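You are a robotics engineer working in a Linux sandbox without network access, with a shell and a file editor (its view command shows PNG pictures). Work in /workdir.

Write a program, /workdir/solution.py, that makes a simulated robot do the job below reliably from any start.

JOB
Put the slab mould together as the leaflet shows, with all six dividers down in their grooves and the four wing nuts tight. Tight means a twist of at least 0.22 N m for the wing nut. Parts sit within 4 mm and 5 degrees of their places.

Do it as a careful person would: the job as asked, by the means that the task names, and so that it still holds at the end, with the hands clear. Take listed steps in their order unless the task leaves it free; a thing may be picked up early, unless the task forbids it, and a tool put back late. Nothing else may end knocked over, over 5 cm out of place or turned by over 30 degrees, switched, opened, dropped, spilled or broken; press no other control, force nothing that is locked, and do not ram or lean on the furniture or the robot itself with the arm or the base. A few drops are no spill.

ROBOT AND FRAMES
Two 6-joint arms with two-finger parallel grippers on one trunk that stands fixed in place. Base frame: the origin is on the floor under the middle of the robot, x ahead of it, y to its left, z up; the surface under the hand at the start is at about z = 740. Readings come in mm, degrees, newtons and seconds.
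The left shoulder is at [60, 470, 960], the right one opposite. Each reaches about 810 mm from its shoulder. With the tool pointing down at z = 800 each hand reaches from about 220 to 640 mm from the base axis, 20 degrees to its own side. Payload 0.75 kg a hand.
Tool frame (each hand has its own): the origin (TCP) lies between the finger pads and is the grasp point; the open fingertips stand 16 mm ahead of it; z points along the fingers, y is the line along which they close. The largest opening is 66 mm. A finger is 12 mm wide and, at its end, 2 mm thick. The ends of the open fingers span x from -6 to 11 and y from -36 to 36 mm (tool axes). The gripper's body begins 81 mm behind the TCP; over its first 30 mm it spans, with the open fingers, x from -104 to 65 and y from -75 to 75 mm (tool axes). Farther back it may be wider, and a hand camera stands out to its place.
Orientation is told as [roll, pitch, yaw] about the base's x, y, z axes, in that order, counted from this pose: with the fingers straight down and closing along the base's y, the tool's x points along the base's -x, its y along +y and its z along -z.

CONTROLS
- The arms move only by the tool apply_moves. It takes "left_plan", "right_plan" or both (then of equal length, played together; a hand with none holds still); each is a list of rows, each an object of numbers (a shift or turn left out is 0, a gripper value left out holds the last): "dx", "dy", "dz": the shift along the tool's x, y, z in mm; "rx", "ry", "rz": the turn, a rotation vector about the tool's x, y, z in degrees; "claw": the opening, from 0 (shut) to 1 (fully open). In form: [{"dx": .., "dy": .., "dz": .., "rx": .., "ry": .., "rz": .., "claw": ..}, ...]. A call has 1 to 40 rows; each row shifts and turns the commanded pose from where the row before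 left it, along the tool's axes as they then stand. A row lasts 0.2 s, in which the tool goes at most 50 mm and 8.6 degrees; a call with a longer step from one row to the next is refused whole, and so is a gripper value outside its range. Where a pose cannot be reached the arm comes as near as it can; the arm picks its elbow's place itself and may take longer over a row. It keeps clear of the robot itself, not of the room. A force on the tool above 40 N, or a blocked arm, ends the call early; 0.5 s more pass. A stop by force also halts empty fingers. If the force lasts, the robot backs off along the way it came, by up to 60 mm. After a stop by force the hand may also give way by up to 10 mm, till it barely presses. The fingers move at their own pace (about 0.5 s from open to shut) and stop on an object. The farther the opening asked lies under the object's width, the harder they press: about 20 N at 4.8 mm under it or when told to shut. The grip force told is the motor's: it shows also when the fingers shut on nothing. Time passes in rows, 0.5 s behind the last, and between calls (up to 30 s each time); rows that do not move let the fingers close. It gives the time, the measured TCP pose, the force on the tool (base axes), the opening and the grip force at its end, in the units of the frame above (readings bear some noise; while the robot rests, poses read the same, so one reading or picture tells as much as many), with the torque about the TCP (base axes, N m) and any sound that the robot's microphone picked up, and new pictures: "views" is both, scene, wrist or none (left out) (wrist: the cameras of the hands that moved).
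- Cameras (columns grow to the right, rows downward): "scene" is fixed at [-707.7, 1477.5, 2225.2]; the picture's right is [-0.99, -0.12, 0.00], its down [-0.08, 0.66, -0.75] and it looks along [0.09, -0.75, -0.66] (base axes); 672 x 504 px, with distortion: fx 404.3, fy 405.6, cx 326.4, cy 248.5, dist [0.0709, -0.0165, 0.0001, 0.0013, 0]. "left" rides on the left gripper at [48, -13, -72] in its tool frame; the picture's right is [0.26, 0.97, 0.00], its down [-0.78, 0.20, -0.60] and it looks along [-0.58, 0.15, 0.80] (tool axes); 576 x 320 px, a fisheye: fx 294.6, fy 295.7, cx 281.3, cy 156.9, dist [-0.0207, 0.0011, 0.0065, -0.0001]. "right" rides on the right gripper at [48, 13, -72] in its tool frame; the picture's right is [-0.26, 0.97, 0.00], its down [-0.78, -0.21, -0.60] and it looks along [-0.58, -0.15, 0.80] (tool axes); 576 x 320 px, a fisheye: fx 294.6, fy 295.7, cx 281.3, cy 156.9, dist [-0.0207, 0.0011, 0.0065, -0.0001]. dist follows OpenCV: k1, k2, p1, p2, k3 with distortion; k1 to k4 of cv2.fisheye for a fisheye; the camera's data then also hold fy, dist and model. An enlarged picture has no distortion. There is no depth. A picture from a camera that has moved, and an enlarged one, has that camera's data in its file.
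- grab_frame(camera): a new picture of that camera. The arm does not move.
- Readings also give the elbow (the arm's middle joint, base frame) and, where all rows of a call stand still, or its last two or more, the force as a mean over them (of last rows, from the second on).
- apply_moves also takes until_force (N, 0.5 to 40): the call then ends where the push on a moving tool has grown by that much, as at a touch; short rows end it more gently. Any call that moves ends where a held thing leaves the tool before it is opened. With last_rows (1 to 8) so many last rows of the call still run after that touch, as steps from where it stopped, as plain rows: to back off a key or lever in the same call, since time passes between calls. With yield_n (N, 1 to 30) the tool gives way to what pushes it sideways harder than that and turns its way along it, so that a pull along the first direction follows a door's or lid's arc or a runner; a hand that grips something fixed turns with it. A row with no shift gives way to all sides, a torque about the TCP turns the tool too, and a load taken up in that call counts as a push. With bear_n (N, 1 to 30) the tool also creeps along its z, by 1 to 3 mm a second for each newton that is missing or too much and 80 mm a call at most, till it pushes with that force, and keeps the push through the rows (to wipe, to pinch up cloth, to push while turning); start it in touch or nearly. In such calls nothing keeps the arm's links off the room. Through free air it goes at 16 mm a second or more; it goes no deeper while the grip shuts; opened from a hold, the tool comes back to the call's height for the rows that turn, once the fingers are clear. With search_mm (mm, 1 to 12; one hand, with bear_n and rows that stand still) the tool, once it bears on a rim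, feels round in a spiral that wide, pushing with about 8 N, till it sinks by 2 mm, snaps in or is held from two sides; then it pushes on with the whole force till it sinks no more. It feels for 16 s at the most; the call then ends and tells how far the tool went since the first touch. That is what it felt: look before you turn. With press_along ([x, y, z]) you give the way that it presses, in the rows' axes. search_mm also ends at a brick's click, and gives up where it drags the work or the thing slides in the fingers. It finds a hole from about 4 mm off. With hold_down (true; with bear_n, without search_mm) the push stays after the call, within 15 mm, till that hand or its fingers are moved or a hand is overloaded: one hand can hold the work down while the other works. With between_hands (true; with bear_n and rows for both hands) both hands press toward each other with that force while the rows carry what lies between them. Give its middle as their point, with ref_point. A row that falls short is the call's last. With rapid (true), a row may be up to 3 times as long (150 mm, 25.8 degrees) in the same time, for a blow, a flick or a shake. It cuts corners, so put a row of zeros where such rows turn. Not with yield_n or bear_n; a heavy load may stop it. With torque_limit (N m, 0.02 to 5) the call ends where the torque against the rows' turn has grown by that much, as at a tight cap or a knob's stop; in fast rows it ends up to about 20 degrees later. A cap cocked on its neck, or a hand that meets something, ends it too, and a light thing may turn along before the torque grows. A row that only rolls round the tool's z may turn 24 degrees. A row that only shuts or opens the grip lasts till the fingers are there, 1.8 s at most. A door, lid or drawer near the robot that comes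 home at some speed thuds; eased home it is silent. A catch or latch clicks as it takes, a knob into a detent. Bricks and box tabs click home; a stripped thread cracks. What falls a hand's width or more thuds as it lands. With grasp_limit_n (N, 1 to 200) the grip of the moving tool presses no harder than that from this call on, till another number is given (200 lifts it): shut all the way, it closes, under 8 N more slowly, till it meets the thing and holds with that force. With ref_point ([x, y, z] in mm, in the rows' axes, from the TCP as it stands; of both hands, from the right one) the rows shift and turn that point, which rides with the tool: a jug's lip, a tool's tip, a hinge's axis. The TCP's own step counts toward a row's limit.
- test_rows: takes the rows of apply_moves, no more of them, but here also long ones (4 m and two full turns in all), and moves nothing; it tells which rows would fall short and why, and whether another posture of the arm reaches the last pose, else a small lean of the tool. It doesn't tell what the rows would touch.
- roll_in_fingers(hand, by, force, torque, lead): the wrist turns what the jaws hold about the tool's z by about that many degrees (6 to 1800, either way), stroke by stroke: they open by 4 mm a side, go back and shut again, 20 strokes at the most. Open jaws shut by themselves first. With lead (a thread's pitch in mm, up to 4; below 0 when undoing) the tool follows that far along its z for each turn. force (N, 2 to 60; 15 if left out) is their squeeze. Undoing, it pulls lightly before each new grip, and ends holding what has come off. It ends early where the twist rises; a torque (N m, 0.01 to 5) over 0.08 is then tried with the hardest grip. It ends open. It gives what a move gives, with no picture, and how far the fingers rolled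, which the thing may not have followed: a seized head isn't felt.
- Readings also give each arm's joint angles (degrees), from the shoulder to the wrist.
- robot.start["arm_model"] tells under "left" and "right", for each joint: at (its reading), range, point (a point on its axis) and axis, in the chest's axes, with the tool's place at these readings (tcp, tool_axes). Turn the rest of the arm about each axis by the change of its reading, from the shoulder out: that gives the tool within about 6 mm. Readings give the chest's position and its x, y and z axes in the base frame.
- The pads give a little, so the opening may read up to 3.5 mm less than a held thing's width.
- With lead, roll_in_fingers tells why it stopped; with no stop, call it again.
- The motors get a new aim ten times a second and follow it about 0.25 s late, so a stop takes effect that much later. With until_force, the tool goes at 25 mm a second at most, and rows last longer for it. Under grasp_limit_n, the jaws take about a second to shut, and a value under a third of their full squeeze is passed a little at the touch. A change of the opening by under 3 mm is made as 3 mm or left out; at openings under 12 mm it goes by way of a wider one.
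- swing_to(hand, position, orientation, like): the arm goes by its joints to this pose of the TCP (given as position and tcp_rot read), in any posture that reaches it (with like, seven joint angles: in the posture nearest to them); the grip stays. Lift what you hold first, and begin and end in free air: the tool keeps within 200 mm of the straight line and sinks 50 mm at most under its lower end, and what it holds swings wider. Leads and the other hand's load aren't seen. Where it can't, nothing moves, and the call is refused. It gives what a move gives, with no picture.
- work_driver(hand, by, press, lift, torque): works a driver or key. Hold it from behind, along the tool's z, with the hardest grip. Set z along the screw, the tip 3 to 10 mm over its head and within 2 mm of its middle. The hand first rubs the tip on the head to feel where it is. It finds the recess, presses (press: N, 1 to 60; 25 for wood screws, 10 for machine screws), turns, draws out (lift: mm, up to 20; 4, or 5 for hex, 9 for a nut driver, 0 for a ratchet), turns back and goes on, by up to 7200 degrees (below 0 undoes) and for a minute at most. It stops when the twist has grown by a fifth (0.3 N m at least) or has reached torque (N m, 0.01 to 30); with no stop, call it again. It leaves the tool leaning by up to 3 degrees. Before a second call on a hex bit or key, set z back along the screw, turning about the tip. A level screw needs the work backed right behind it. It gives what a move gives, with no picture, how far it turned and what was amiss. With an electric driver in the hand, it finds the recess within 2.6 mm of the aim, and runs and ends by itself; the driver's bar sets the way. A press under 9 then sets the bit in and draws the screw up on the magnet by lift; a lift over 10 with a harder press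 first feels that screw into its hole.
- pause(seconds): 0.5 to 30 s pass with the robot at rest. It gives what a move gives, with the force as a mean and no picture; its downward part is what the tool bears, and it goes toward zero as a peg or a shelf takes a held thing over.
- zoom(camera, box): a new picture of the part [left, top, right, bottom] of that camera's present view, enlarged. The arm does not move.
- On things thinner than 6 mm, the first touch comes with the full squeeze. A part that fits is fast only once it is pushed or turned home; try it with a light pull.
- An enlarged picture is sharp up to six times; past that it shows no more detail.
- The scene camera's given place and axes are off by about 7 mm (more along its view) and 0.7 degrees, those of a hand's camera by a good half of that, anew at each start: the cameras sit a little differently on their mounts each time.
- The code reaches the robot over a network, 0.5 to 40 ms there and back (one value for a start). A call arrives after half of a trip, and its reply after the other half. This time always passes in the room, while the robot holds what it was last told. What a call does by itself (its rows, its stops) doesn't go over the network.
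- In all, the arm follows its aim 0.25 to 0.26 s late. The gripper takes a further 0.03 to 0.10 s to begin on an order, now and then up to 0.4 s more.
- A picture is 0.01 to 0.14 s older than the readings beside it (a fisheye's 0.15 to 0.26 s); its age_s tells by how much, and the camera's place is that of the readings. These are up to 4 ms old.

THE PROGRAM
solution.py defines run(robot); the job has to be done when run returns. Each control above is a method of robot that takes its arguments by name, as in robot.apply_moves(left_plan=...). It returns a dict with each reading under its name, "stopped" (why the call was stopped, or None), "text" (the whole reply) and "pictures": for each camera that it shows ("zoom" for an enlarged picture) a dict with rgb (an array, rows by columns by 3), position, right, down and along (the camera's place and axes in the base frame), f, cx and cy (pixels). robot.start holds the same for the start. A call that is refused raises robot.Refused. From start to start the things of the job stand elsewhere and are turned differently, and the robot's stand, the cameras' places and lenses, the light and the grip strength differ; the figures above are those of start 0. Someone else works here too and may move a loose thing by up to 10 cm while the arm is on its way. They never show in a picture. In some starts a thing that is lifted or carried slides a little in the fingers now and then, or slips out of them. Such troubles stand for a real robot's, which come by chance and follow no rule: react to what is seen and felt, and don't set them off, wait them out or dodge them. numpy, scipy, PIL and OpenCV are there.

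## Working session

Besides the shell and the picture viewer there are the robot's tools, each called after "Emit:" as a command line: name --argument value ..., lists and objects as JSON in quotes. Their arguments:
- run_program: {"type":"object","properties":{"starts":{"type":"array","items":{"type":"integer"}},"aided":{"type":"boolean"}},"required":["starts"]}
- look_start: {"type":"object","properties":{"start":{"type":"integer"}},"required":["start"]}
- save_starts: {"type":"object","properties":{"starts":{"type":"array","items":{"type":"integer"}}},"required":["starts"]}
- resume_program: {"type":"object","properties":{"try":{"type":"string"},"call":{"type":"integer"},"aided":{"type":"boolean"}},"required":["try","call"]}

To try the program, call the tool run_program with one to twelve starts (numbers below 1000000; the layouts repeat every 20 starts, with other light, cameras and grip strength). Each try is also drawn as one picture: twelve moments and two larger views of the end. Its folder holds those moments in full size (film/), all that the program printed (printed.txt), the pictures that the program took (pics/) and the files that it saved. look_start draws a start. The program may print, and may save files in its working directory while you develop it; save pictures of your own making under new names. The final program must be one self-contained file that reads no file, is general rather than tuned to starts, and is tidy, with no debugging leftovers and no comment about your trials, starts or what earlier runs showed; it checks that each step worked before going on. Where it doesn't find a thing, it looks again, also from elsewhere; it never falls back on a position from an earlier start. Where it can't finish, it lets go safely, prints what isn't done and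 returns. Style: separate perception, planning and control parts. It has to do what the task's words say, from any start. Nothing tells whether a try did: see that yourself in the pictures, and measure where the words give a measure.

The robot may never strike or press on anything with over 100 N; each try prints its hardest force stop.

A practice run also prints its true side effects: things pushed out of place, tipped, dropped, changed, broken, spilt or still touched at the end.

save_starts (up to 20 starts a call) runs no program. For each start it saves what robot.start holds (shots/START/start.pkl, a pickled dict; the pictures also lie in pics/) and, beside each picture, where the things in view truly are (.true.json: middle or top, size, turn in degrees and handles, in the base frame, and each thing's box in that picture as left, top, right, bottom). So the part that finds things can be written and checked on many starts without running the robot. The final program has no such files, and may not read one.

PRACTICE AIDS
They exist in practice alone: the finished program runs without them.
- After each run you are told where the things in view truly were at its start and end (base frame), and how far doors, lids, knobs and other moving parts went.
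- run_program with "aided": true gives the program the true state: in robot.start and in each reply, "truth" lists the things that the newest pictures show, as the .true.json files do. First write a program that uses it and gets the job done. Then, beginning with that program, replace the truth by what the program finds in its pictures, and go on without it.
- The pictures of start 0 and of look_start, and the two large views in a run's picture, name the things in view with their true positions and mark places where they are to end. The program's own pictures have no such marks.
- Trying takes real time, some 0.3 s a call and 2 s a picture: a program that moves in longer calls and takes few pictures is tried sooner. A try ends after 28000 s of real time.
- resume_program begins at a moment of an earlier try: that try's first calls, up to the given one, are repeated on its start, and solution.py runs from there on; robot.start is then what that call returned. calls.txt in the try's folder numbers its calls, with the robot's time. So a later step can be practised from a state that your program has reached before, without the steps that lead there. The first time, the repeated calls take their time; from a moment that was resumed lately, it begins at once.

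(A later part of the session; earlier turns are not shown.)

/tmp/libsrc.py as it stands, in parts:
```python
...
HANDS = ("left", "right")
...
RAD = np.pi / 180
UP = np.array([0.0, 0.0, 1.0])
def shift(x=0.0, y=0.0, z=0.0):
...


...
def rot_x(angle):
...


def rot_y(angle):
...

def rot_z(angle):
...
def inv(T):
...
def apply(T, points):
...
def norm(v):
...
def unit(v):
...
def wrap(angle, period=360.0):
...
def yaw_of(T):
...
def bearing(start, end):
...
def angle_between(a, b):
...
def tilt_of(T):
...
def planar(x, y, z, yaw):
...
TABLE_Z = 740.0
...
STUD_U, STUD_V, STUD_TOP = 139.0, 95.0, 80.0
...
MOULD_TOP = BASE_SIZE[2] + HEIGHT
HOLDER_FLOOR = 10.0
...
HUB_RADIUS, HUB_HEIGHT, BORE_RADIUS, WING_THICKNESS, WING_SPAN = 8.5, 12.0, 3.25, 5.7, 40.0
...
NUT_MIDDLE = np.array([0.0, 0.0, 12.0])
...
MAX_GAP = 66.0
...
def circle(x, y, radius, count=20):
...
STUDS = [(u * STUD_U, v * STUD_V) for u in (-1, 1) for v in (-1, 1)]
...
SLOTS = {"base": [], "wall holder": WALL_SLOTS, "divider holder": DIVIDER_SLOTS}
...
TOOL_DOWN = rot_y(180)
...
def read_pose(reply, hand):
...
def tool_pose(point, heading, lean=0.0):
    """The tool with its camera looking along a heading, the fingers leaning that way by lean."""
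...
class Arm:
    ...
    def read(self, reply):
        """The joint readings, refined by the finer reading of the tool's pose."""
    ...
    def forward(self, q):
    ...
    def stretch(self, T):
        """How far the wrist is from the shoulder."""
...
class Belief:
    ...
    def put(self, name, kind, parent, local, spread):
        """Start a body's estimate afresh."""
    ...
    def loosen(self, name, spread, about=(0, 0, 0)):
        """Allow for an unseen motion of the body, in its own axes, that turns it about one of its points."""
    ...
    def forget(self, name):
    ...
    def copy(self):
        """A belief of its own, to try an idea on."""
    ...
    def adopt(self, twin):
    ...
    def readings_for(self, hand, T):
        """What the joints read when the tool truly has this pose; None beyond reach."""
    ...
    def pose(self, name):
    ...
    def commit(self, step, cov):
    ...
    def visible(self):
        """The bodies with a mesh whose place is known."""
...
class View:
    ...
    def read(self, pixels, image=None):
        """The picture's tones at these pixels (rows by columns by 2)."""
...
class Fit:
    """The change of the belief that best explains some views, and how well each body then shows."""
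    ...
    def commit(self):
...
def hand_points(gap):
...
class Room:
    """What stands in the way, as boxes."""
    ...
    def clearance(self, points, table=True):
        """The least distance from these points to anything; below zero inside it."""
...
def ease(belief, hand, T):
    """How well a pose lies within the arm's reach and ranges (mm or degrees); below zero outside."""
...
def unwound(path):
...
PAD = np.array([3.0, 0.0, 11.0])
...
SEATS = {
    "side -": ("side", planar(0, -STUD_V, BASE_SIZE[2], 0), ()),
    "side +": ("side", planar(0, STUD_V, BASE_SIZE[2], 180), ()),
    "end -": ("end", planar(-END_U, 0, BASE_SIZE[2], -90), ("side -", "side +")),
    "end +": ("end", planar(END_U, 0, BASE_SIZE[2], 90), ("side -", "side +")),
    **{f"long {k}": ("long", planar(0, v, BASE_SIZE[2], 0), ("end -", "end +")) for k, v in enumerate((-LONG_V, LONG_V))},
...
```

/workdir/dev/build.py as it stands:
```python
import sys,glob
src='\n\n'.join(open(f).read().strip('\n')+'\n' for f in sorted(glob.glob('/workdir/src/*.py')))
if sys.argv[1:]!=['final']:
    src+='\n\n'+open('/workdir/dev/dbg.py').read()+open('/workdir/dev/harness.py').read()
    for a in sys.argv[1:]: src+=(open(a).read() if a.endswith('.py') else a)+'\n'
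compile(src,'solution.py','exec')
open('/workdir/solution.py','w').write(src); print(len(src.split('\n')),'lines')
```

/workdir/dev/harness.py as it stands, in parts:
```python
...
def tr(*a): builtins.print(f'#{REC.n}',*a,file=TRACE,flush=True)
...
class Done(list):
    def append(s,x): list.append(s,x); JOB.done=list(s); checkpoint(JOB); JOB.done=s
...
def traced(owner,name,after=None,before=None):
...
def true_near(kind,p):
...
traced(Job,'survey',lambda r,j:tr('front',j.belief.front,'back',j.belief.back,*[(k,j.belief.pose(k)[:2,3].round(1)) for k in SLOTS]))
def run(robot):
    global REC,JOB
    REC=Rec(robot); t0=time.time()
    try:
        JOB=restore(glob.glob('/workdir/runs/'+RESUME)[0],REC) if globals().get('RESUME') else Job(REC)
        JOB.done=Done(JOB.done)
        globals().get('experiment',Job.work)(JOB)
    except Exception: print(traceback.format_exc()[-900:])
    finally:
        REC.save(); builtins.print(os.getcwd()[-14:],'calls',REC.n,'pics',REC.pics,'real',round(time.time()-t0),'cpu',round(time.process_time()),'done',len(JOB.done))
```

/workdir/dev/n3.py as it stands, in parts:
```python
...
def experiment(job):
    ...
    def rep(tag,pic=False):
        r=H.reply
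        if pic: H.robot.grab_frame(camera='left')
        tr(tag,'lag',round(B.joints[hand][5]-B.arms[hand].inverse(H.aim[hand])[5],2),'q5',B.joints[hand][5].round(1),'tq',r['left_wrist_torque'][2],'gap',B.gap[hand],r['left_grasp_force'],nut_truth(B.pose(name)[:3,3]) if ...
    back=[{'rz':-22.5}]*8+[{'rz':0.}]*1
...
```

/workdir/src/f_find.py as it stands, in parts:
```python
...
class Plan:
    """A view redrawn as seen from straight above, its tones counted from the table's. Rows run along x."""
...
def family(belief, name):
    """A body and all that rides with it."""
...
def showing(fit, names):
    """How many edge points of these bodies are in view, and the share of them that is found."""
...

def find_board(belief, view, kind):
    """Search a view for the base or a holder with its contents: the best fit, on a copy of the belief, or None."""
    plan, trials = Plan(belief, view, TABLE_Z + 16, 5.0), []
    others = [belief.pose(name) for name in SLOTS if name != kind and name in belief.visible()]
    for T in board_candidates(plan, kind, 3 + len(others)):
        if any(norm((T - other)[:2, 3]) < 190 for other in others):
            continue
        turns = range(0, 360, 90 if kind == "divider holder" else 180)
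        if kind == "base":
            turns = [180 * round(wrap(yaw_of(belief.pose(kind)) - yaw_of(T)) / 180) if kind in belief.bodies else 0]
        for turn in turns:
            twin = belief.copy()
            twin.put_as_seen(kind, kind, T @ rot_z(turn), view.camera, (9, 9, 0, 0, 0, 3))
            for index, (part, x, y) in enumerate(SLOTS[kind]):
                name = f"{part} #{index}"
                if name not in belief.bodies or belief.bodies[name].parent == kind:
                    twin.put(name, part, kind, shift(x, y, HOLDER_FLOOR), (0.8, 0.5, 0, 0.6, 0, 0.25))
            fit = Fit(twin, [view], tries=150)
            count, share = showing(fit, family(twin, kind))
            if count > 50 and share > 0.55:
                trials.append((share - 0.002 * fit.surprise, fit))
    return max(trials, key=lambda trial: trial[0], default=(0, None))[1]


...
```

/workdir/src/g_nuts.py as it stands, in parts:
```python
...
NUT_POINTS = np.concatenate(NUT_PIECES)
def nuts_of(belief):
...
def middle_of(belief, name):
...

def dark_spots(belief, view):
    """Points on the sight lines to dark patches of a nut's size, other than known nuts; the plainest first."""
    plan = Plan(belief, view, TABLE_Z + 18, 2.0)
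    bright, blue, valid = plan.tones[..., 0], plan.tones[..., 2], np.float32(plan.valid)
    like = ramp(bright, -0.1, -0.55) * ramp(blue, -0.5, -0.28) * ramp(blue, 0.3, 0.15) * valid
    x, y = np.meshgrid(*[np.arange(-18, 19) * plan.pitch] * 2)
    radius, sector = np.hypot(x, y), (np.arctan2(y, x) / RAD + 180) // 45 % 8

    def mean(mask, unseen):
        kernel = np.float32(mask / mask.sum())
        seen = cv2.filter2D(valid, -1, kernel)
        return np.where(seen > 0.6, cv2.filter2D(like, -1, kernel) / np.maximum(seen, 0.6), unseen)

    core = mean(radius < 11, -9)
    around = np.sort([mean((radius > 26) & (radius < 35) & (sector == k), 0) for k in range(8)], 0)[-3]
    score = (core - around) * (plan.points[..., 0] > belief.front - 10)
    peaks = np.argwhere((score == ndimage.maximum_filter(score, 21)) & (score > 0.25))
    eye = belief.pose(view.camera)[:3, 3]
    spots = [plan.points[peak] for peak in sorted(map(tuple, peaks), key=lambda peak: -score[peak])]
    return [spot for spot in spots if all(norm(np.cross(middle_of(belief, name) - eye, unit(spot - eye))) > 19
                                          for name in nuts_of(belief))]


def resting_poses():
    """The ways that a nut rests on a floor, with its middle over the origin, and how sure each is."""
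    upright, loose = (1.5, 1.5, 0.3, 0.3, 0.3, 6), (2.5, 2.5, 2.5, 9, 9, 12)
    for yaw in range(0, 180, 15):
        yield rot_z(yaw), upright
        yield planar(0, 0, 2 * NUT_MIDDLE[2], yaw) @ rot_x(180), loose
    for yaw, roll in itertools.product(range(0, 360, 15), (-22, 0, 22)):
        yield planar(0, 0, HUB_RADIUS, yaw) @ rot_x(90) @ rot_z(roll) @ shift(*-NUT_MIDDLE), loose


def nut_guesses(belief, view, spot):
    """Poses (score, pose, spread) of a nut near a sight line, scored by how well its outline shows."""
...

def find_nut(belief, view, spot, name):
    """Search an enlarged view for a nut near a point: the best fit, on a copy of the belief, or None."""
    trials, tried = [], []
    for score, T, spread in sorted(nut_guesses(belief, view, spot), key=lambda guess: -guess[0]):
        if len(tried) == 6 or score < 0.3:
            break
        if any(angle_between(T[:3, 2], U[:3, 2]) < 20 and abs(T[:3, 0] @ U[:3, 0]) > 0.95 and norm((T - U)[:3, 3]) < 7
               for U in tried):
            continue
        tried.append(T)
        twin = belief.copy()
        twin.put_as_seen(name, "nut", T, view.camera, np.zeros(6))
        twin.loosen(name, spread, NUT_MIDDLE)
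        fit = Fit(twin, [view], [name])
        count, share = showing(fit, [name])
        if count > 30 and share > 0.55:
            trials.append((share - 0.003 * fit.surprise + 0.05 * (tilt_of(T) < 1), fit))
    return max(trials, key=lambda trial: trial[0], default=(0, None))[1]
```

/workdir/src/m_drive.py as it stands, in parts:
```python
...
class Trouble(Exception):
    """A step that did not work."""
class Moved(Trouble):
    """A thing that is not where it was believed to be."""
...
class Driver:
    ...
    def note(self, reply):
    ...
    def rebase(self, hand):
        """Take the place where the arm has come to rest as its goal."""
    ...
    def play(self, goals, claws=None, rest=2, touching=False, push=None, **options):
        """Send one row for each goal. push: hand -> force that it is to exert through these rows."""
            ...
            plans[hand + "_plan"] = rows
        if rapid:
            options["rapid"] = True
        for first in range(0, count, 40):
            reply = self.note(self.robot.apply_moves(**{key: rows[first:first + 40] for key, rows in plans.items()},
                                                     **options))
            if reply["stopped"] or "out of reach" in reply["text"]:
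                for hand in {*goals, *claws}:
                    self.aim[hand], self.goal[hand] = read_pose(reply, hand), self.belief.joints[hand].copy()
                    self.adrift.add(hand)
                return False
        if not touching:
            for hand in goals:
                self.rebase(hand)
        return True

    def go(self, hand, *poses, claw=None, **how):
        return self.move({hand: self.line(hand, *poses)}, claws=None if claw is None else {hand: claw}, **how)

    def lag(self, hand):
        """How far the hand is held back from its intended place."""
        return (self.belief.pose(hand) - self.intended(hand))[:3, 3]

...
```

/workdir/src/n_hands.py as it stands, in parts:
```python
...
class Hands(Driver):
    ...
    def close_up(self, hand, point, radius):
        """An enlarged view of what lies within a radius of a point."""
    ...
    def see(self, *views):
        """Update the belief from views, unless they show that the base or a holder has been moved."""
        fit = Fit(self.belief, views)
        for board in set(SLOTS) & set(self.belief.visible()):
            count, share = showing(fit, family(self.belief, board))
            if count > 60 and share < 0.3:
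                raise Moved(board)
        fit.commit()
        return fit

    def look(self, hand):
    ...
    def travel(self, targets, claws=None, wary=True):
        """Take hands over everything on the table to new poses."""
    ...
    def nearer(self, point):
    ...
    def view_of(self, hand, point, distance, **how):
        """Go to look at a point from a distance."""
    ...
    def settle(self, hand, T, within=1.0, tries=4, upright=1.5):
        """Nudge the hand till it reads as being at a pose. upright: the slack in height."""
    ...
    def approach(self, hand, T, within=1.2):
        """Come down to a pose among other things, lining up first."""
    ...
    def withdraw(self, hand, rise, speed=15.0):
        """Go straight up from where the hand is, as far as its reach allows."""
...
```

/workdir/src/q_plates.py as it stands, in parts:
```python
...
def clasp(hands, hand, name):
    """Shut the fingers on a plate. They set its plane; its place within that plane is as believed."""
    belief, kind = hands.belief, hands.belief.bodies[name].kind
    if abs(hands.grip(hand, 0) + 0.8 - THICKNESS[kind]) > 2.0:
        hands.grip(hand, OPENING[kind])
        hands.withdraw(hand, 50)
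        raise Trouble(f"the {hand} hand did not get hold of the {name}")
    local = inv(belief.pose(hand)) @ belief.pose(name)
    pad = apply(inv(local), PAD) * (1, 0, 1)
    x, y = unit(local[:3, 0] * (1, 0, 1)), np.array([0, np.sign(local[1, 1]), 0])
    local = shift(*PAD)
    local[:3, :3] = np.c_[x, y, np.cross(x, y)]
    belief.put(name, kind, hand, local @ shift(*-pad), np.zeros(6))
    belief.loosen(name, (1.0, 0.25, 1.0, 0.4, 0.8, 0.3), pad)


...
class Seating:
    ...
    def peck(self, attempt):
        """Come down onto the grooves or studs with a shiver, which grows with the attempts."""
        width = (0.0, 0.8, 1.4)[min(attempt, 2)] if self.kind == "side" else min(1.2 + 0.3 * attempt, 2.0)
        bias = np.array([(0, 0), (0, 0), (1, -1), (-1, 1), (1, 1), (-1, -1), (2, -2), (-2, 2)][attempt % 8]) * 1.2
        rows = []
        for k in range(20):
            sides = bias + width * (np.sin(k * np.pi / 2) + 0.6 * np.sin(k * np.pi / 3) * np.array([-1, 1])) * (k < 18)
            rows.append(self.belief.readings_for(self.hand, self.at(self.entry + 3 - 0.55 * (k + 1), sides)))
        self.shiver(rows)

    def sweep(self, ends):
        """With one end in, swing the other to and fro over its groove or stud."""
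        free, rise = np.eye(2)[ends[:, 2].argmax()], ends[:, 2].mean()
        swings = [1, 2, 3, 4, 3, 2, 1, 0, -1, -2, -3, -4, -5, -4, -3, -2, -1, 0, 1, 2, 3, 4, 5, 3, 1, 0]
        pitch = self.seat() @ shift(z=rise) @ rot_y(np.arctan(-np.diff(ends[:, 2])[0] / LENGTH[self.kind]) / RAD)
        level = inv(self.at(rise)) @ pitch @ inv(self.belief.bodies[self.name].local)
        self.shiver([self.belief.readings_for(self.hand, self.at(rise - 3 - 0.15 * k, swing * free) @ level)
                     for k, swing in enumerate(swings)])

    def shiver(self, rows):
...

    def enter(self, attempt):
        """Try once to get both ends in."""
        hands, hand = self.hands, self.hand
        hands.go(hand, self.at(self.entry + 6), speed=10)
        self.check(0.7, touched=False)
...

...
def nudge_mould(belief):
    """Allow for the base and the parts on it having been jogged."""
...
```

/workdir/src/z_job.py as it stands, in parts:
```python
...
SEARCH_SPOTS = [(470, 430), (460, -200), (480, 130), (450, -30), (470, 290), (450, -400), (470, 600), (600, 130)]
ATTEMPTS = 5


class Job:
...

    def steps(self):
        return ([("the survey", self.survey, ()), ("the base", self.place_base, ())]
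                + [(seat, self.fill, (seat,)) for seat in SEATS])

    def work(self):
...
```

```bash
cd /workdir; python3 - <<'EOF'
p='src/g_nuts.py'; s=open(p).read()
a=s.index('def dark_spots'); b=s.index('    plan = Plan(belief, view, TABLE_Z + 18')
s=s[:a]+'''def dark_spots(belief, view):
    """Points on the sight lines to dark grey patches of a nut's size, each with its contrast."""
'''+s[b:]
a=s.index('    peaks = np.argwhere((score =='); b=s.index('def resting_poses')
s=s[:a]+'''    labels, count = ndimage.label((score == ndimage.maximum_filter(score, 19)) & (score > 0.35))
    return [(score[peak], plan.points[peak]) for peak in ndimage.maximum_position(score, labels, range(1, count + 1))]


def behind_known_nut(belief, view, spot):
    eye = belief.pose(view.camera)[:3, 3]
    return any(norm(np.cross(middle_of(belief, name) - eye, unit(spot - eye))) < 17 for name in nuts_of(belief))


'''+s[b:]
s=s.replace('''def find_nut(''','''def nut_candidates(belief, view, target):
    """Points on the sight lines to what may be nuts around a target, the likeliest first."""
    rated = [(contrast, max((guess[0] for guess in nut_guesses(belief, view, spot)), default=0), spot)
             for contrast, spot in dark_spots(belief, view)
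             if norm((spot - target)[:2]) < 230 and not behind_known_nut(belief, view, spot)]
    return [spot for _, outline, spot in sorted(rated, key=lambda r: -r[0] - 3 * r[1]) if outline > 0.42]


def find_nut(''')
open(p,'w').write(s)

p='src/m_drive.py'; s=open(p).read()
s=s.replace('''    def go(self, hand''','''    def roll(self, hand, rows, **options):
        """Send rows that only work the grip or roll the tool about its axis. True if they ran to their end."""
        reply = self.note(self.robot.apply_moves(**{hand + "_plan": rows}, **options))
        if reply["stopped"]:
            self.lose_aim(hand)
        else:
            angle = sum(row.get("rz", 0) for row in rows)
            self.aim[hand] = self.aim[hand] @ rot_z(angle)
            self.goal[hand] = self.goal[hand] + self.belief.arms[hand].mirror * angle * np.eye(6)[5]
            self.rebase(hand)
        return not reply["stopped"]

    def lose_aim(self, hand):
        """After a stop the arm goes on from about where it stands."""
        self.aim[hand], self.goal[hand] = read_pose(self.reply, hand), self.belief.joints[hand].copy()
        self.adrift.add(hand)

    def go(self, hand''')
s=s.replace('''                    self.aim[hand], self.goal[hand] = read_pose(reply, hand), self.belief.joints[hand].copy()
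                    self.adrift.add(hand)
                return False''','''                    self.lose_aim(hand)
                return False''')
open(p,'w').write(s)

p='src/n_hands.py'; s=open(p).read()
a=s.index('        fit = Fit(self.belief, views)\n'); b=s.index('        fit.commit()\n        return fit')
s=s[:a]+'''        boards, fit = [name for name in SLOTS if name in self.belief.visible()], Fit(self.belief, views)
        if any(amiss(fit, board) for board in boards):
            for board in boards:
                self.belief.loosen(board, (6, 6, 0, 0, 0, 2))
            fit = Fit(self.belief, views)
        for board in boards:
            if amiss(fit, board):
                raise Moved(board)
'''+s[b:]
open(p,'w').write(s)
p='src/f_find.py'; s=open(p).read()
s=s.replace('''def find_board(''','''def amiss(fit, board):
    """Whether much of a board should be in view and little of it is."""
    count, share = showing(fit, family(fit.belief, board))
    return count > 60 and share < 0.3


def find_board(''')
open(p,'w').write(s)
EOF
cat > src/l_nuts.py <<'EOF'
# ----------------------------------------------------------------------------
# Planning: grips on nuts and places to set them down
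# ----------------------------------------------------------------------------

HUB_OPENING, WING_OPENING = 38.0, 54.0
HUB_GRIP_Z, WING_GRIP = 17.5, np.array([0.0, 0.0, 16.0])
TOPPLING_TILT = 24


def nut_access(belief, room, hand, T, gap):
    """How unhandy a pose is whose fingertips may come down to the floor; inf where it can't be had."""
    spare = min(ease(belief, hand, shift(z=rise) @ T) for rise in (0, 45))
    if spare < 0:
        return np.inf
    points = hand_points(gap)
    tips, fingers, palm = (room.clearance(apply(T, points[part])) for part in
                           (points[:, 2] > 5, (points[:, 2] < 5) & (points[:, 2] > -60), points[:, 2] < -60))
    if tips < -0.8 or fingers < 1.0 or palm < 5:
        return np.inf
    return 0.7 * max(22 - spare, 0) + 1.2 * max(16 - palm, 0)


def hub_grip(heading):
    """The tool's pose in the nut's frame, with the fingers on the hub beside the wings."""
    return tool_pose((0, 0, HUB_GRIP_Z), heading) @ shift(x=-1)


def plan_hub_grip(belief, name, hand):
    """The cost and the pose of the best grip on a nut's hub."""
    room, T = Room(belief, [name]), belief.pose(name)
    options = [(nut_access(belief, room, hand, T @ grip, HUB_OPENING) + 0.5 * abs(skew) + 3 * rise, grip)
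               for heading, skew, rise in itertools.product((0, 180), (0, -12, 12), (0, 2, 4))
               for grip in [shift(z=rise) @ hub_grip(heading + skew)]]
    return min(options, key=lambda option: option[0])


def plan_wing_grip(belief, name, hand):
    """The cost and the pose of the best grip across a fallen nut's wing tips, leaning to its top."""
    room, T, best = Room(belief, [name]), belief.pose(name), (np.inf, None)
    tips = [WING_GRIP + (side * WING_SPAN / 2, 0, 0) for side in (-1, 1)]
    roll = np.arcsin(T[2, 0]) / RAD
    for side, lean, share in itertools.product((-1, 1), range(-48, 49, 6), (1, 0.5, 0)):
        turned = (shift(*apply(T, WING_GRIP)) @ rot_z(yaw_of(T) - 90 * side) @ rot_x(side * share * roll)
                  @ rot_y(-lean) @ TOOL_DOWN)
        askew = angle_between(-turned[:3, 2], T[:3, 2])
        cost = 0.8 * max(askew - 48, 0) + 20 * (askew > 45 + TOPPLING_TILT) + 0.5 * abs(roll) * (1 - share)
        for depth in (9.0, 10.5, 12.0, 13.5):
            grip = inv(T) @ turned @ shift(-PAD[0], 0, -depth)
            shallow = max(apply(inv(grip), tips)[:, 2].max() - 11, 0)
            if cost + shallow ** 2 < best[0] and shallow < 5:
                extra = nut_access(belief, room, hand, T @ grip, WING_OPENING)
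                best = min(best, (cost + shallow ** 2 + extra, grip), key=lambda option: option[0])
    return best


def free_spots(belief, hand, name):
    """Level spots on the wall holder or the table that have room for a nut, the handiest first."""
    room, shoulder = Room(belief, [name]), belief.arms[hand].shoulder
    holder = belief.pose("wall holder" if hand == "left" else "divider holder")
    spots = apply(holder, [(x, y, HOLDER_FLOOR) for x in range(-120, 121, 20) for y in range(-60, 61, 20)])
    rated = [(room.clearance(np.array([(*xy, spot[2] + 14) for xy in circle(*spot[:2], 34, 12)] + [spot + 14 * UP])),
              spot) for spot in spots]
    spots = [spot for clear, spot in rated if clear > 12]
    return sorted(spots, key=lambda spot: abs(norm((spot - shoulder)[:2]) - 370))


def plan_righting(belief, hand, name):
    """A pose in which to release a nut that is held by its wing tips.

    It is so nearly upright that it falls on its foot; failing that, it lies the way that suits the next grip.
    """
    room, grip = Room(belief, [name]), inv(belief.bodies[name].local)
    towards, best = -np.sign(grip[1, 2]), (np.inf, None)
    spots = free_spots(belief, hand, name)
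    for tilt in (*range(0, TOPPLING_TILT + 1, 6), 90):
        for rank, spot in enumerate(spots[::len(spots) // 10 + 1]):
            for yaw in range(0, 360, 20):
                T = rot_z(yaw) @ rot_x(towards * tilt)
                T = shift(*spot - (0, 0, apply(T, NUT_POINTS)[:, 2].min())) @ T
                cost = 0.5 * tilt + 0.02 * tilt ** 2 + 0.3 * rank
                if tilt == 90:
                    cost += 0.2 * angle_between(T[:3, 2], belief.arms[hand].shoulder - spot)
                if cost < best[0]:
                    cost += nut_access(belief, room, hand, T @ grip, WING_OPENING)
                    best = min(best, (cost, T), key=lambda option: option[0])
    return best[1]


def plan_staging(belief, name):
    """A pose on top of a side wall at which one hand can leave a nut for the other."""
    base, room = belief.pose("base"), Room(belief, [name])

    def cost(T):
        return sum(min(nut_access(belief, room, hand, T @ hub_grip(heading), HUB_OPENING)
                       + 0.01 * belief.arms[hand].stretch(T @ hub_grip(heading)) for heading in (0, 180))
                   for hand in HANDS)

    places = [base @ shift(u, side * (STUD_V + 1), MOULD_TOP) for u in range(-92, 93, 23) for side in (-1, 1)]
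    best = min(places, key=cost)
    return best if cost(best) < np.inf else None


def screwing_hand(belief, stud):
    """The hand that stands better over a stud."""
    point = apply(belief.pose("base"), (*stud, STUD_TOP + HUB_GRIP_Z))
    return max(HANDS, key=lambda hand: min(ease(belief, hand, tool_pose(point, bearing(belief.arms[hand].shoulder, point))),
                                           30 if hand == "left" else 25))
EOF
cat > src/r_nuts.py <<'EOF'
# ----------------------------------------------------------------------------
# Control: taking, righting and screwing down nuts
# ----------------------------------------------------------------------------

STUD_RISE = STUD_TOP - MOULD_TOP
TWIST_SEATED, TWIST_TIGHT = 0.16, 0.48
ROLL_STEP = 22.5


def spot_nut(hands, hand, name, spot):
    """Search for a nut around a point, and enter it in the belief. True if there is one."""
    belief = hands.belief
    if name in belief.bodies:
        belief.forget(name)
    fit = find_nut(belief, hands.close_up(hand, spot, 45), spot, name)
    if fit is not None:
        fit.commit()
        belief.adopt(fit.belief)
    return fit is not None


def sight_nut(hands, hand, name, spread):
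    """Measure a nut that may have moved a little. True if it shows."""
    belief = hands.belief
    belief.loosen(name, spread, NUT_MIDDLE)
    fit = Fit(belief, [hands.close_up(hand, middle_of(belief, name), 38)])
    if showing(fit, [name])[1] > 0.5:
        fit.commit()
        return True
    return False


def take_nut(hands, hand, name, grip, by_hub):
    belief = hands.belief
    opening, width = (HUB_OPENING, 2 * HUB_RADIUS) if by_hub else (WING_OPENING, WING_SPAN)
    upright = tilt_of(belief.pose(name)) < 5
    spread = np.array((0.8, 0.8, 0.1, 0, 0, 2) if upright else (0.8, 0.8, 0.8, 2, 2, 4))
    hands.travel({hand: shift(z=45) @ belief.pose(name) @ grip}, {hand: opening})
    hands.look(hand)
    if not sight_nut(hands, hand, name, spread):
        spot_nut(hands, hand, name, middle_of(belief, name))
        raise Trouble(f"the {name} is not as it was")
    hands.approach(hand, belief.pose(name) @ grip, 1.0)
    if not sight_nut(hands, hand, name, spread / 2):
        hands.withdraw(hand, 45)
        belief.forget(name)
        raise Trouble(f"the {name} was pushed aside")
    hands.settle(hand, belief.pose(name) @ grip, 1.0, upright=0.9)
    if not -3.5 < hands.grip(hand, 0) - width < 1.0:
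        hands.grip(hand, opening)
        hands.withdraw(hand, 45)
        belief.forget(name)
        raise Trouble(f"the {hand} hand did not get hold of the {name}")
    local = inv(belief.pose(hand)) @ belief.pose(name)
    local = shift(y=-apply(local, NUT_MIDDLE / 2 if by_hub else WING_GRIP)[1]) @ local
    belief.put(name, "nut", hand, local @ rot_z(180 * (local[0, 0] > 0)), np.zeros(6))
    hands.withdraw(hand, 30, speed=10)
    check_held_nut(hands, hand, name, (0.7, 0.3, 0.4, 1.5, 1.5, 3) if by_hub else (0.7, 1.5, 1.5, 4, 4, 5))


def check_held_nut(hands, hand, name, spread):
    if not (sight_nut(hands, hand, name, spread) or sight_nut(hands, hand, name, (2, 2, 2, 10, 10, 10))):
        raise Trouble(f"the {name} has slipped in the {hand} hand")


def set_nut_down(hands, hand, name, place):
    """Put a held nut down in the pose that place() gives, and see how it has come to rest."""
    belief = hands.belief

    def target(rise):
        return shift(z=rise) @ place() @ inv(belief.bodies[name].local)

    hands.travel({hand: target(30)})
    hands.look(hand)
    check_held_nut(hands, hand, name, (0.5, 0.5, 0.4, 2, 2, 2))
    hands.go(hand, target(4), speed=12)
    hands.settle(hand, target(3), 1.0)
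    hands.go(hand, target(-1.2), speed=4, touching=True)
    spot = middle_of(belief, name)
    hands.grip(hand, belief.gap[hand] + 16)
    belief.forget(name)
    hands.withdraw(hand, 45, speed=10)
    if not spot_nut(hands, hand, name, spot):
        raise Trouble(f"the {name} did not stay where it was put")


class Screwing:
    """Sets a nut on a stud and runs it down. Turns are headings counted from straight ahead of the shoulder."""

    FIRST_TURN, LAST_TURN = 155.0, -85.0

    def __init__(self, hands, hand, name, stud):
        self.hands, self.belief, self.hand, self.name, self.stud = hands, hands.belief, hand, name, stud
        self.ahead = bearing(self.belief.arms[hand].shoulder, self.foot())

    def foot(self):
        """Where the stud comes out of the wall."""
        return apply(self.belief.pose("base"), (*self.stud, MOULD_TOP))

    def turn(self):
        return wrap(yaw_of(self.belief.pose(self.hand) @ TOOL_DOWN) - self.ahead)

    def height(self):
        return self.belief.pose(self.name)[2, 3] - self.foot()[2]

    def at(self, height, turn, aside=(0, 0)):
        """The hand's pose with the nut that it holds this high over the wall."""
        return planar(*self.foot() + (*aside, height), self.ahead + turn) @ inv(self.belief.bodies[self.name].local)

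    def check(self, slip):
        nudge_mould(self.belief)
        self.hands.look(self.hand)
        check_held_nut(self.hands, self.hand, self.name, np.multiply(slip, (1, 0.2, 0.7, 1, 3, 3)))

    def peck(self, attempt):
        """Come down onto the stud with a shiver, which grows with the attempts."""
        width = 0.7 + 0.4 * attempt
        poses = [self.at(STUD_RISE + 2 - 0.45 * k, self.FIRST_TURN,
                         width * (k < 17) * np.array([np.sin(k * np.pi / 2), np.sin(k * np.pi / 2.7)])) for k in range(22)]
        self.hands.shiver(self.hand, poses)

    def start(self):
        """Put the held nut on the stud and give it its first turn under a light push."""
        hands, hand = self.hands, self.hand
        hands.travel({hand: self.at(STUD_RISE + 20, self.FIRST_TURN)})
        self.check(0.6)
        for attempt in range(5):
            hands.go(hand, self.at(STUD_RISE + 5, self.FIRST_TURN), speed=8)
            self.check(0.2)
            hands.settle(hand, self.at(STUD_RISE + 3, self.FIRST_TURN), 0.7, upright=1.2)
            self.peck(attempt)
            self.check(0.8)
            if self.height() < STUD_RISE - 3 and norm(self.belief.pose(self.name)[:2, 3] - self.foot()[:2]) < 2.5:
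                break
            hands.withdraw(hand, 8, speed=6)
        else:
            raise Trouble(f"the {self.name} does not go onto its stud")
        height = self.height()
        turns = np.linspace(self.FIRST_TURN, self.LAST_TURN, 4)[1:]
        hands.go(hand, *(self.at(height - 2.5, turn) for turn in turns), touching=True)
        self.rest_on_stud(height - 0.5, yaw_of(self.belief.pose(self.name)), 1.0)
        hands.go(hand, self.belief.pose(hand), touching=True, rest=0)

    def rest_on_stud(self, height, yaw, doubt):
        local = planar(*self.stud, MOULD_TOP + height, yaw - yaw_of(self.belief.pose("base")))
        self.belief.put(self.name, "nut", "base", local, (0.15, 0.15, doubt, 0.3, 0.3, 7))

    def line_up(self):
        """Open, see where the nut is, and bring the tool's axis onto the stud with the fingers beside the wings."""
        hands, belief, hand = self.hands, self.belief, self.hand
        hands.grip(hand, WING_OPENING, 3)
        hands.rebase(hand)
        belief.loosen("base", (2.0, 2.0, 0, 0, 0, 0.6))
        fit = hands.see(hands.view(hand), hands.close_up(hand, middle_of(belief, self.name), 38))
        if showing(fit, [self.name])[1] < 0.4:
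            raise Trouble(f"the {self.name} does not show on its stud")
        turn = self.turn() + wrap(yaw_of(belief.pose(self.name)) - self.ahead - self.turn(), 180)
        hands.settle(hand, tool_pose(self.foot() + (HUB_GRIP_Z + 2) * UP, self.ahead + turn), 1.0)

    def twist(self):
        return self.hands.reply[self.hand + "_wrist_torque"][2]

    def stroke(self):
        """Take a new grip half a turn back, and turn forward. True if the nut then resists."""
        rows = []
        if self.turn() < -20:
            rows = [{"claw": WING_OPENING / MAX_GAP}] + [{"rz": -ROLL_STEP}] * 8 + [{"rz": 0.0}]
        self.hands.roll(self.hand, rows + [{"claw": 0.0}])
        angle = max(min(self.turn() - self.LAST_TURN, 181.0), 20.0)
        free = self.hands.roll(self.hand, [{"rz": float(angle / 10)}] * 10, torque_limit=TWIST_SEATED)
        self.rest_on_stud(max(self.height() - angle / 360, 0), self.ahead + self.turn(), 0.6)
        return not free or self.twist() > 2 * TWIST_SEATED

    def tighten(self):
        """Turn on in small steps. True once the twist is surely enough."""
        before = 0.0
        for _ in range(12):
            self.hands.roll(self.hand, [{"rz": 4.0}] + [{"rz": 0.0}] * 3)
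            if min(before, self.twist()) > TWIST_TIGHT:
                return True
            before = self.twist()
        return False

    def run_down(self):
        for count in range(30):
            if count % 4 == 0:
                self.line_up()
            if self.stroke() and self.tighten():
                break
        else:
            raise Trouble(f"the {self.name} does not get tight")
        self.rest_on_stud(self.height(), self.ahead + self.turn(), 1.5)
        self.hands.grip(self.hand, WING_OPENING, 3)
        self.hands.withdraw(self.hand, 40)
        self.belief.loosen("base", (2.0, 2.0, 0, 0, 0, 0.6))
        self.hands.see(self.hands.view(self.hand), self.hands.close_up(self.hand, middle_of(self.belief, self.name), 38))
        if self.height() > 1.5:
            raise Trouble(f"the {self.name} is tight above the wall")
EOF
python3 - <<'EOF'
p='/workdir/src/q_plates.py'; s=open(p).read()
s=s.replace('''        rows = []
        for k in range(20):''','''        poses = []
        for k in range(20):''').replace('''            rows.append(self.belief.readings_for(self.hand, self.at(self.entry + 3 - 0.55 * (k + 1), sides)))
        self.shiver(rows)''','''            poses.append(self.at(self.entry + 3 - 0.55 * (k + 1), sides))
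        self.hands.shiver(self.hand, poses)''')
a=s.index('        self.shiver([self.belief.readings_for'); b=s.index('    def enter(')
s=s[:a]+'''        self.hands.shiver(self.hand, [self.at(rise - 3 - 0.15 * k, swing * free) @ level for k, swing in enumerate(swings)])

'''+s[b:]
open(p,'w').write(s)
p='/workdir/src/m_drive.py'; s=open(p).read()
s=s.replace('''    def lag(self''','''    def shiver(self, hand, poses):
        """Go through these poses, one in each row, in touch with something."""
        rows = [self.belief.readings_for(hand, T) for T in poses]
        if any(q is None for q in rows):
            raise Trouble(f"the {hand} hand can't reach far enough")
        self.play({hand: unwound([self.goal[hand], *rows])[1:]}, touching=True)

    def lag(self''')
open(p,'w').write(s)
p='/workdir/src/z_job.py'; s=open(p).read()
s=s.replace('''    def steps(self):
        return ([("the survey", self.survey, ()), ("the base", self.place_base, ())]
                + [(seat, self.fill, (seat,)) for seat in SEATS])
''','''    def loose_nuts(self):
        return [name for name in nuts_of(self.belief) if name not in self.fastened.values()]

    def search_nuts(self):
        """Look over the wall holder, then further and further around it, till a nut is found."""
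        belief, hands = self.belief, self.hands
        holder = belief.pose("wall holder")
        around = [(x, y, TABLE_Z) for x in (300, 480) for y in range(-400, 701, 180)]
        points = [*apply(holder, [(-90, -40, 0), (70, 0, 0)]), *sorted(np.array(around), key=lambda p: norm(p - holder[:3, 3]))]
        for point, swerve in itertools.product(points, (0, 60)):
            hand = hands.nearer(point)
            view = hands.view_of(hand, point, 320, heading=bearing(belief.arms[hand].shoulder, point) + swerve)
            hands.see(view)
            for spot in nut_candidates(belief, view, point)[:6]:
                names = [name for name in NUTS if name not in belief.visible()]
                if names and not behind_known_nut(belief, view, spot):
                    spot_nut(hands, hand, names[0], spot)
            if self.loose_nuts():
                return
        raise Trouble("no further nut can be found")

    def fetch_nut(self, hand):
        """Get a nut into a hand by its hub, righting it and passing it on as needed. Gives its name."""
        belief, hands = self.belief, self.hands
        for _ in range(6):
            if not self.loose_nuts():
                self.search_nuts()
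            options = []
            for name, taker in itertools.product(self.loose_nuts(), HANDS):
                by_hub = tilt_of(belief.pose(name)) < 45
                cost, grip = (plan_hub_grip if by_hub else plan_wing_grip)(belief, name, taker)
                options.append((cost + 40 * (taker != hand) + 80 * (not by_hub), name, taker, grip, by_hub))
            cost, name, taker, grip, by_hub = min(options, key=lambda option: option[0])
            if cost == np.inf:
                raise Trouble("no nut can be reached")
            take_nut(hands, taker, name, grip, by_hub)
            if by_hub and taker == hand:
                return name
            if by_hub:
                stage = plan_staging(belief, name)
                if stage is None:
                    raise Trouble("no place to pass a nut on")
                heading = bearing(belief.arms[taker].shoulder, stage[:3, 3])
                local = inv(belief.pose("base")) @ stage @ rot_z(180 * (abs(wrap(yaw_of(stage) - heading)) > 90))
                set_nut_down(hands, taker, name, lambda: belief.pose("base") @ local)
            else:
                place = plan_righting(belief, taker, name)
                if place is None:
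                    raise Trouble(f"no place to stand the {name} up")
                set_nut_down(hands, taker, name, lambda: place)
        raise Trouble("no nut could be made ready")

    def fasten(self, stud):
        """Screw a nut down on a stud."""
        hand = screwing_hand(self.belief, stud)
        name = self.fetch_nut(hand)
        screwing = Screwing(self.hands, hand, name, stud)
        screwing.start()
        self.fastened[stud] = name
        screwing.run_down()

    def steps(self):
        return ([("the survey", self.survey, ()), ("the base", self.place_base, ())]
                + [(seat, self.fill, (seat,)) for seat in SEATS]
                + [(f"nut {k + 1}", self.fasten, (STUDS[index],)) for k, index in enumerate((0, 3, 1, 2))])
''').replace('ATTEMPTS = 5\n','ATTEMPTS = 5\nNUTS = [f"nut #{k}" for k in range(len(STUDS))]\n')
open(p,'w').write(s)
p='/workdir/dev/harness.py'; s=open(p).read()
s=s.replace('''def run(robot):
    global''','''def _nut(B,n):
    T=B.pose(n); return f"{n} {middle_of(B,n).round(1)} tilt {tilt_of(T):.0f} yaw {yaw_of(T):.0f} roll {np.arcsin(T[2,0])/RAD:.0f} {true_near('nut',middle_of(B,n))}"
traced(None,'spot_nut',lambda r,H,h,n,s:tr('spot',s.round(),_nut(H.belief,n) if r else None))
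traced(None,'sight_nut',lambda r,H,h,n,s:tr('sight',r,_nut(H.belief,n),'in tool',apply(inv(H.belief.pose(h)),middle_of(H.belief,n)).round(1),'gap',H.belief.gap[h]))
traced(None,'take_nut',before=lambda H,h,n,g,b:tr('== take',h,n,'hub' if b else 'wings','askew',round(angle_between(-g[:3,2],UP)),'lean',round(tilt_of(H.belief.pose(n)@g@TOOL_DOWN))))
traced(None,'plan_righting',lambda T,B,h,n:tr('righting',None if T is None else (T[:3,3].round(),round(tilt_of(T)),round(tilt_of(T@inv(B.bodies[n].local)@TOOL_DOWN)))))
traced(Screwing,'check',lambda r,s,x:tr('on stud',(s.belief.pose(s.name)[:3,3]-s.foot()).round(1),'lag',s.hands.lag(s.hand).round(1)))
traced(Screwing,'line_up',lambda r,s:tr('line_up h',s.height().round(1),'turn',round(s.turn()),'off',(s.belief.pose(s.hand)[:3,3]-s.foot()).round(1),_nut(s.belief,s.name)))
traced(Screwing,'stroke',lambda r,s:tr('stroke',r,s.twist(),round(s.turn()),'gap',s.belief.gap[s.hand],(s.belief.pose(s.hand)[:3,3]-s.foot()).round(1)) if r or VERBOSE else 0)
traced(Screwing,'tighten',lambda r,s:tr('tighten',r,s.twist(),round(s.turn()),'gap',s.belief.gap[s.hand],(s.belief.pose(s.hand)[:3,3]-s.foot()).round(1)))
traced(Screwing,'run_down',lambda r,s:tr('down',s.height().round(1),_nut(s.belief,s.name)))
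VERBOSE=False
def run(robot):
    global''')
open(p,'w').write(s)
EOF
cd /workdir; python3 dev/build.py 'RESUME="014_start0/ck451.pkl"' 'VERBOSE=True'
```

```text
2608 lines
```

Emit:
resume_program --try "014_start0" --call 451 --aided true

```text
start 0: the program ran to its end; ended at 934 s after 183 calls; force stops 0; side effects: sm side0 is still touched; picture: runs/020_start0/film.png
truly, at the start (base frame, mm): slab mould base middle [455.0, 31.0, 780.0], turned -86.0 degrees; mould side middle [412.0, 411.0, 775.0], turned 3.0 degrees; mould end middle [471.0, 318.0, 775.0], turned 3.0 degrees; long divider middle [379.0, -191.0, 775.0], turned 5.0 degrees; mould side middle [414.0, 361.0, 775.0], turned 3.0 degrees; mould end middle [474.0, 274.0, 775.0], turned 3.0 degrees; long divider middle [382.0, -230.0, 775.0], turned 5.0 degrees; short divider middle [385.0, -270.0, 775.0], turned 5.0 degrees; short divider middle [389.0, -310.0, 775.0], turned 5.0 degrees; short divider middle [392.0, -350.0, 775.0], turned 5.0 degrees; short divider middle [396.0, -390.0, 775.0], turned 5.0 degrees; wing nut middle [348.0, 314.0, 762.0], turned 3.0 degrees; wing nut middle [351.0, 267.0, 762.0], turned 3.0 degrees; wing nut middle [292.0, 311.0, 762.0], turned 3.0 degrees; wing nut middle [273.0, 242.0, 758.0], turned -9.0 degrees; divider holder middle [387.0, -290.0, 752.0], turned -85.0 degrees
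truly, at the end (base frame, mm): slab mould base middle [378.0, 52.0, 780.0], turned -98.0 degrees; mould side middle [285.0, 64.0, 783.0], turned -98.0 degrees; mould end middle [397.0, 169.0, 783.0], turned 172.0 degrees; long divider middle [407.0, 48.0, 783.0], turned -99.0 degrees; mould side middle [473.0, 38.0, 783.0], turned 82.0 degrees; mould end middle [361.0, -66.0, 783.0], turned -8.0 degrees; long divider middle [350.0, 56.0, 783.0], turned -99.0 degrees; short divider middle [368.0, -16.0, 783.0], turned 172.0 degrees; short divider middle [376.0, 29.0, 783.0], turned 172.0 degrees; short divider middle [382.0, 74.0, 783.0], turned 172.0 degrees; short divider middle [390.0, 119.0, 783.0], turned 172.0 degrees; wing nut middle [303.0, 203.0, 825.0], turned 4.0 degrees; wing nut middle [453.0, -99.0, 820.0], turned -20.0 degrees; wing nut middle [292.0, 311.0, 762.0], turned 3.0 degrees; wing nut middle [270.0, 243.0, 758.0], turned -9.0 degrees; divider holder middle [387.0, -290.0, 752.0], turned -85.0 degrees
Traceback (most recent call last):
  File "solution.py", line 2602, in run
    globals().get('experiment',Job.work)(JOB)
    ~~~~~~~~~~~~~~~~~~~~~~~~~~~~~~~~~~~~^^^^^
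  File "solution.py", line 2458, in work
    step(*arguments)
    ~~~~^^^^^^^^^^^^
  File "solution.py", line 2448, in fasten
    screwing.run_down()
    ~~~~~~~~~~~~~~~~~^^
  File "solution.py", line 2562, in w
    r=f(*a,**k)
  File "solution.py", line 2283, in run_down
    self.line_up()
    ~~~~~~~~~~~~^^
  File "solution.py", line 2562, in w
    r=f(*a,**k)
  File "solution.py", line 2250, in line_up
    fit = hands.see(hands.view(hand), hands.close_up(hand, middle_of(belief, self.name), 38))
  File "solution.py", line 1786, in see
    raise Moved(board)
<run_path>.Moved: the base is not where it was

uns/020_start0 calls 634 pics 52 real 498 cpu 17 done 13
```

```bash
cd /workdir; grep -v "   fit" runs/020_start0/trace.txt | cut -c1-220 | head -120
```

```text
#454 spot [354. 270. 758.] nut #0 [355.7 270.3 762. ] tilt 0 yaw 3 roll -0 true-est [-4.7 -3.3  0. ] yaw 3.0 tilt 0
#455 spot [352. 318. 758.] nut #1 [353.3 317.3 762. ] tilt 0 yaw 3 roll 0 true-est [-5.3 -3.3  0. ] yaw 3.0 tilt 0
#456 spot [296. 314. 758.] nut #2 [296.2 314.2 762. ] tilt 0 yaw 3 roll 0 true-est [-4.2 -3.2  0. ] yaw 3.0 tilt 0
#457 spot [268. 248. 758.] nut #3 [274.3 244.8 754.4] tilt 89 yaw -9 roll 22 true-est [-4.3 -1.8  3.6] yaw -9.0 tilt 90
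#457 == take left nut #0 hub askew 0 lean 0
#460 sight True nut #0 [356.  270.6 762. ] tilt 0 yaw 3 roll -0 true-est [-5.  -3.6  0. ] yaw 3.0 tilt 0 in tool [ 2.   0.7 50.4] gap 38.1
#463 sight True nut #0 [355.7 270.5 761.9] tilt 0 yaw 3 roll -0 true-est [-4.7 -3.5  0.1] yaw 3.0 tilt 0 in tool [-0.  -0.9  3.6] gap 37.8
#467 sight True nut #0 [356.4 270.5 791. ] tilt 1 yaw 4 roll -1 true-est [-5.4 -3.5  0. ] yaw 3.0 tilt 0 in tool [1.2 0.3 5.2] gap 16.1
#471 sight True nut #0 [265.2   9.7 850.8] tilt 0 yaw -90 roll 0 true-est [-4.2 -2.7 -0.8] yaw -90.0 tilt 1 in tool [1.4 0.2 5. ] gap 16.1
#480 spot [272.   8. 820.] nut #0 [272.7   7.8 819.9] tilt 0 yaw 90 roll -0 true-est [-5.7 -2.8  0.1] yaw -90.0 tilt 0
#480 == take right nut #0 hub askew 0 lean 0
#484 sight True nut #0 [271.8   7.8 820.1] tilt 0 yaw 90 roll 0 true-est [-4.8 -2.8 -0.1] yaw -90.0 tilt 0 in tool [-1.9 -6.7 42.1] gap 38.1
#492 sight True nut #0 [271.8   7.8 820.3] tilt 0 yaw 90 roll 0 true-est [-4.8 -2.8 -0.3] yaw -90.0 tilt 0 in tool [ 1.  -1.   5.4] gap 38.1
#498 sight True nut #0 [270.9   7.1 849.2] tilt 1 yaw 90 roll -1 true-est [-4.9 -3.1 -0.2] yaw -90.0 tilt 0 in tool [ 0.9 -0.   5.3] gap 16.1
#501 sight True nut #0 [ 464.5 -108.9  854.2] tilt 1 yaw -164 roll -1 true-est [-4.5 -3.1 -0.2] yaw 16.0 tilt 0 in tool [ 0.9 -0.   5.2] gap 16.1
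#501 on stud [ 2.4  0.4 34.3] lag [0. 0. 0.]
#504 sight True nut #0 [ 461.3 -107.5  836.8] tilt 0 yaw -163 roll 0 true-est [-4.3 -3.5  0.2] yaw 17.0 tilt 1 in tool [ 0.9 -0.   5.2] gap 16.1
#504 on stud [-0.9  1.5 16.9] lag [0. 0. 0.]
#510 sight True nut #0 [ 464.1 -106.7  832.3] tilt 1 yaw -163 roll -1 true-est [-4.1 -3.3 -0.3] yaw 17.0 tilt 0 in tool [ 1.  -0.   5.1] gap 16.1
#510 on stud [ 2.   2.4 12.4] lag [1.7 2.1 7.8]
#514 sight True nut #0 [ 462.6 -109.1  837.9] tilt 0 yaw -163 roll -0 true-est [-3.6 -2.9  0.1] yaw 17.0 tilt 1 in tool [ 0.9 -0.   5.2] gap 16.1
#514 on stud [ 0.5 -0.1 18. ] lag [0. 0. 0.]
#521 sight True nut #0 [ 465.5 -107.7  832.2] tilt 0 yaw -163 roll -0 true-est [-4.5 -3.3 -0.2] yaw 17.0 tilt 0 in tool [ 1.  -0.   5.1] gap 16.1
#521 on stud [ 3.4  1.3 12.3] lag [3.2 0.9 7.5]
#525 sight True nut #0 [ 461.5 -108.4  837.6] tilt 0 yaw -163 roll -0 true-est [-3.5 -2.6 -0.6] yaw 17.0 tilt 1 in tool [ 1.  -0.   5.1] gap 16.1
#525 on stud [-0.4  0.5 17.7] lag [0. 0. 0.]
#531 sight True nut #0 [ 462.4 -109.1  826.2] tilt 1 yaw -162 roll -1 true-est [-4.4 -2.9 -0.2] yaw 18.0 tilt 0 in tool [0.9 0.1 5.1] gap 16.1
#531 on stud [ 0.1 -0.3  6.3] lag [0.5 0.  2. ]
#537 line_up h 5.8 turn -83 off [ 0.4 -0.6 19.5] nut #0 [ 462.6 -108.7  825.7] tilt 0 yaw -41 roll -0 true-est [-4.6 -3.3 -0.7] yaw 139.0 tilt 0
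#539 stroke False 0.12 -82 gap 16.1 [-1.4  1.  18.7]
#541 stroke False 0.13 -83 gap 14.9 [-2.   2.6 17.7]
#543 stroke False 0.09 -84 gap 14.9 [-0.9  1.3 17.2]
#545 stroke False 0.09 -84 gap 14.9 [-0.4  0.9 16.8]
#550 line_up h 4.1 turn -63 off [-0.5  0.4 19.4] nut #0 [ 462.8 -108.   824. ] tilt 0 yaw -21 roll -0 true-est [-3.8 -4.  -1. ] yaw 159.0 tilt 0
#552 stroke False 0.08 -63 gap 16.1 [-0.6  1.1 21.5]
#554 stroke False 0.12 -63 gap 16.1 [-0.1  1.  21.1]
#556 stroke False 0.06 -65 gap 16.1 [ 0.3  1.6 21. ]
#558 stroke False 0.08 -66 gap 15.8 [ 1.2  1.5 20.7]
#563 line_up h 1.9 turn -60 off [ 0.5  0.8 20.6] nut #0 [ 464.6 -106.8  821.8] tilt 0 yaw -19 roll 0 true-est [-3.6 -4.2 -0.8] yaw 161.0 tilt 0
#565 stroke False 0.09 -60 gap 16.1 [-2.2  0.5 20.2]
#567 stroke False 0.08 -61 gap 16.1 [-1.1  0.9 19.9]
#569 !! apply_moves: ['stopped in row 10 (right hand): the torque grew by the amount asked; the commanded pose is now the measured one']
#569 stroke True -0.11 -60 gap 15.2 [-0.3  0.5 19.6]
#575 tighten True 0.55 -82 gap 15.5 [-0.1  0.2 19.6]
#579 down 1.2 nut #0 [ 465.1 -106.2  821.1] tilt 0 yaw -38 roll 0 true-est [-4.1 -3.8 -1.1] yaw -12.0 tilt 0
#579 CHECKPOINT  ['nut 1'] t 852.2
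#579 == take left nut #1 hub askew 0 lean 0
#582 sight True nut #1 [352.6 317.6 762.3] tilt 0 yaw 3 roll -0 true-est [-4.6 -3.6 -0.3] yaw 3.0 tilt 0 in tool [-0.9 -2.  45.6] gap 38.1
#586 sight True nut #1 [352.2 317.3 762.3] tilt 0 yaw 3 roll -0 true-est [-4.2 -3.3 -0.3] yaw 3.0 tilt 0 in tool [ 1.3 -1.3  5. ] gap 38.1
#591 sight True nut #1 [352.9 316.3 792.2] tilt 0 yaw 3 roll -0 true-est [-3.9 -3.3 -0.2] yaw 3.0 tilt 0 in tool [0.3 0.2 6.4] gap 16.1
#594 sight True nut #1 [270.6 169.9 853. ] tilt 1 yaw 100 roll 1 true-est [-3.6 -2.9 -1. ] yaw 100.0 tilt 1 in tool [0.5 0.2 6.2] gap 16.1
#594 on stud [-3.3  0.5 33.1] lag [0. 0. 0.]
#597 sight True nut #1 [275.4 169.7 836.7] tilt 0 yaw 101 roll -0 true-est [-4.4 -2.7 -0.7] yaw 100.0 tilt 0 in tool [0.5 0.2 6.2] gap 16.1
#597 on stud [ 1.2  0.4 16.8] lag [0. 0. 0.]
#604 sight True nut #1 [273.5 168.6 827.2] tilt 0 yaw 103 roll -0 true-est [-3.5 -1.6 -1.2] yaw 103.0 tilt 0 in tool [0.  0.1 5.9] gap 16.1
#604 on stud [-0.4 -0.3  7.3] lag [-0.2 -0.9  2.2]
#611 line_up h 6.2 turn -84 off [-0.   0.2 18.7] nut #1 [273.  168.2 826.1] tilt 0 yaw -138 roll -0 true-est [-3.  -1.2 -1.1] yaw -139.0 tilt 0
#613 stroke False 0.17 -84 gap 16.1 [-0.1  1.5 16.6]
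#615 !! apply_moves: ['stopped in row 3 (left hand): the held thing left the tool; the commanded pose is now the measured one']
#615 stroke True 0.09 51 gap 0.0 [-2.   2.6 15.8]
#627 tighten False 0.14 4 gap 0.0 [-2.7  4.8 15.4]
#629 stroke False 0.14 -85 gap 0.0 [-1.9  3.5 15.6]
#631 stroke False 0.08 -84 gap 0.0 [-2.   1.3 16.7]
#634 PRINT Traceback (most recent call last):
  File "solution.py", line 2602, in run
    globals().get('experiment',Job.work)(JOB)
    ~~~~~~~~~~~~~~~~~~~~~~~~~~~~~~~~~~~~^^^^^
  File "solution.py", line 2458, in work
    step(*arguments)
    ~~~~^^^^^^^^^^^^
  File "solution.py", line 2448, in fasten
    screwing.run_down()
    ~~~~~~~~~~~~~~~~~^^
  File "solution.py", line 2562, in w
    r=f(*a,**k)
  File "solution.py", line 2283, in run_down
    self.line_up()
    ~~~~~~~~~~~~^^
  File "solution.py", line 2562, in w
    r=f(*a,**k)
  File "solution.py", line 2250, in line_up
  File "solution.py", line 1786, in see
    raise Moved(board)
<run_path>.Moved: the base is not where it was
```

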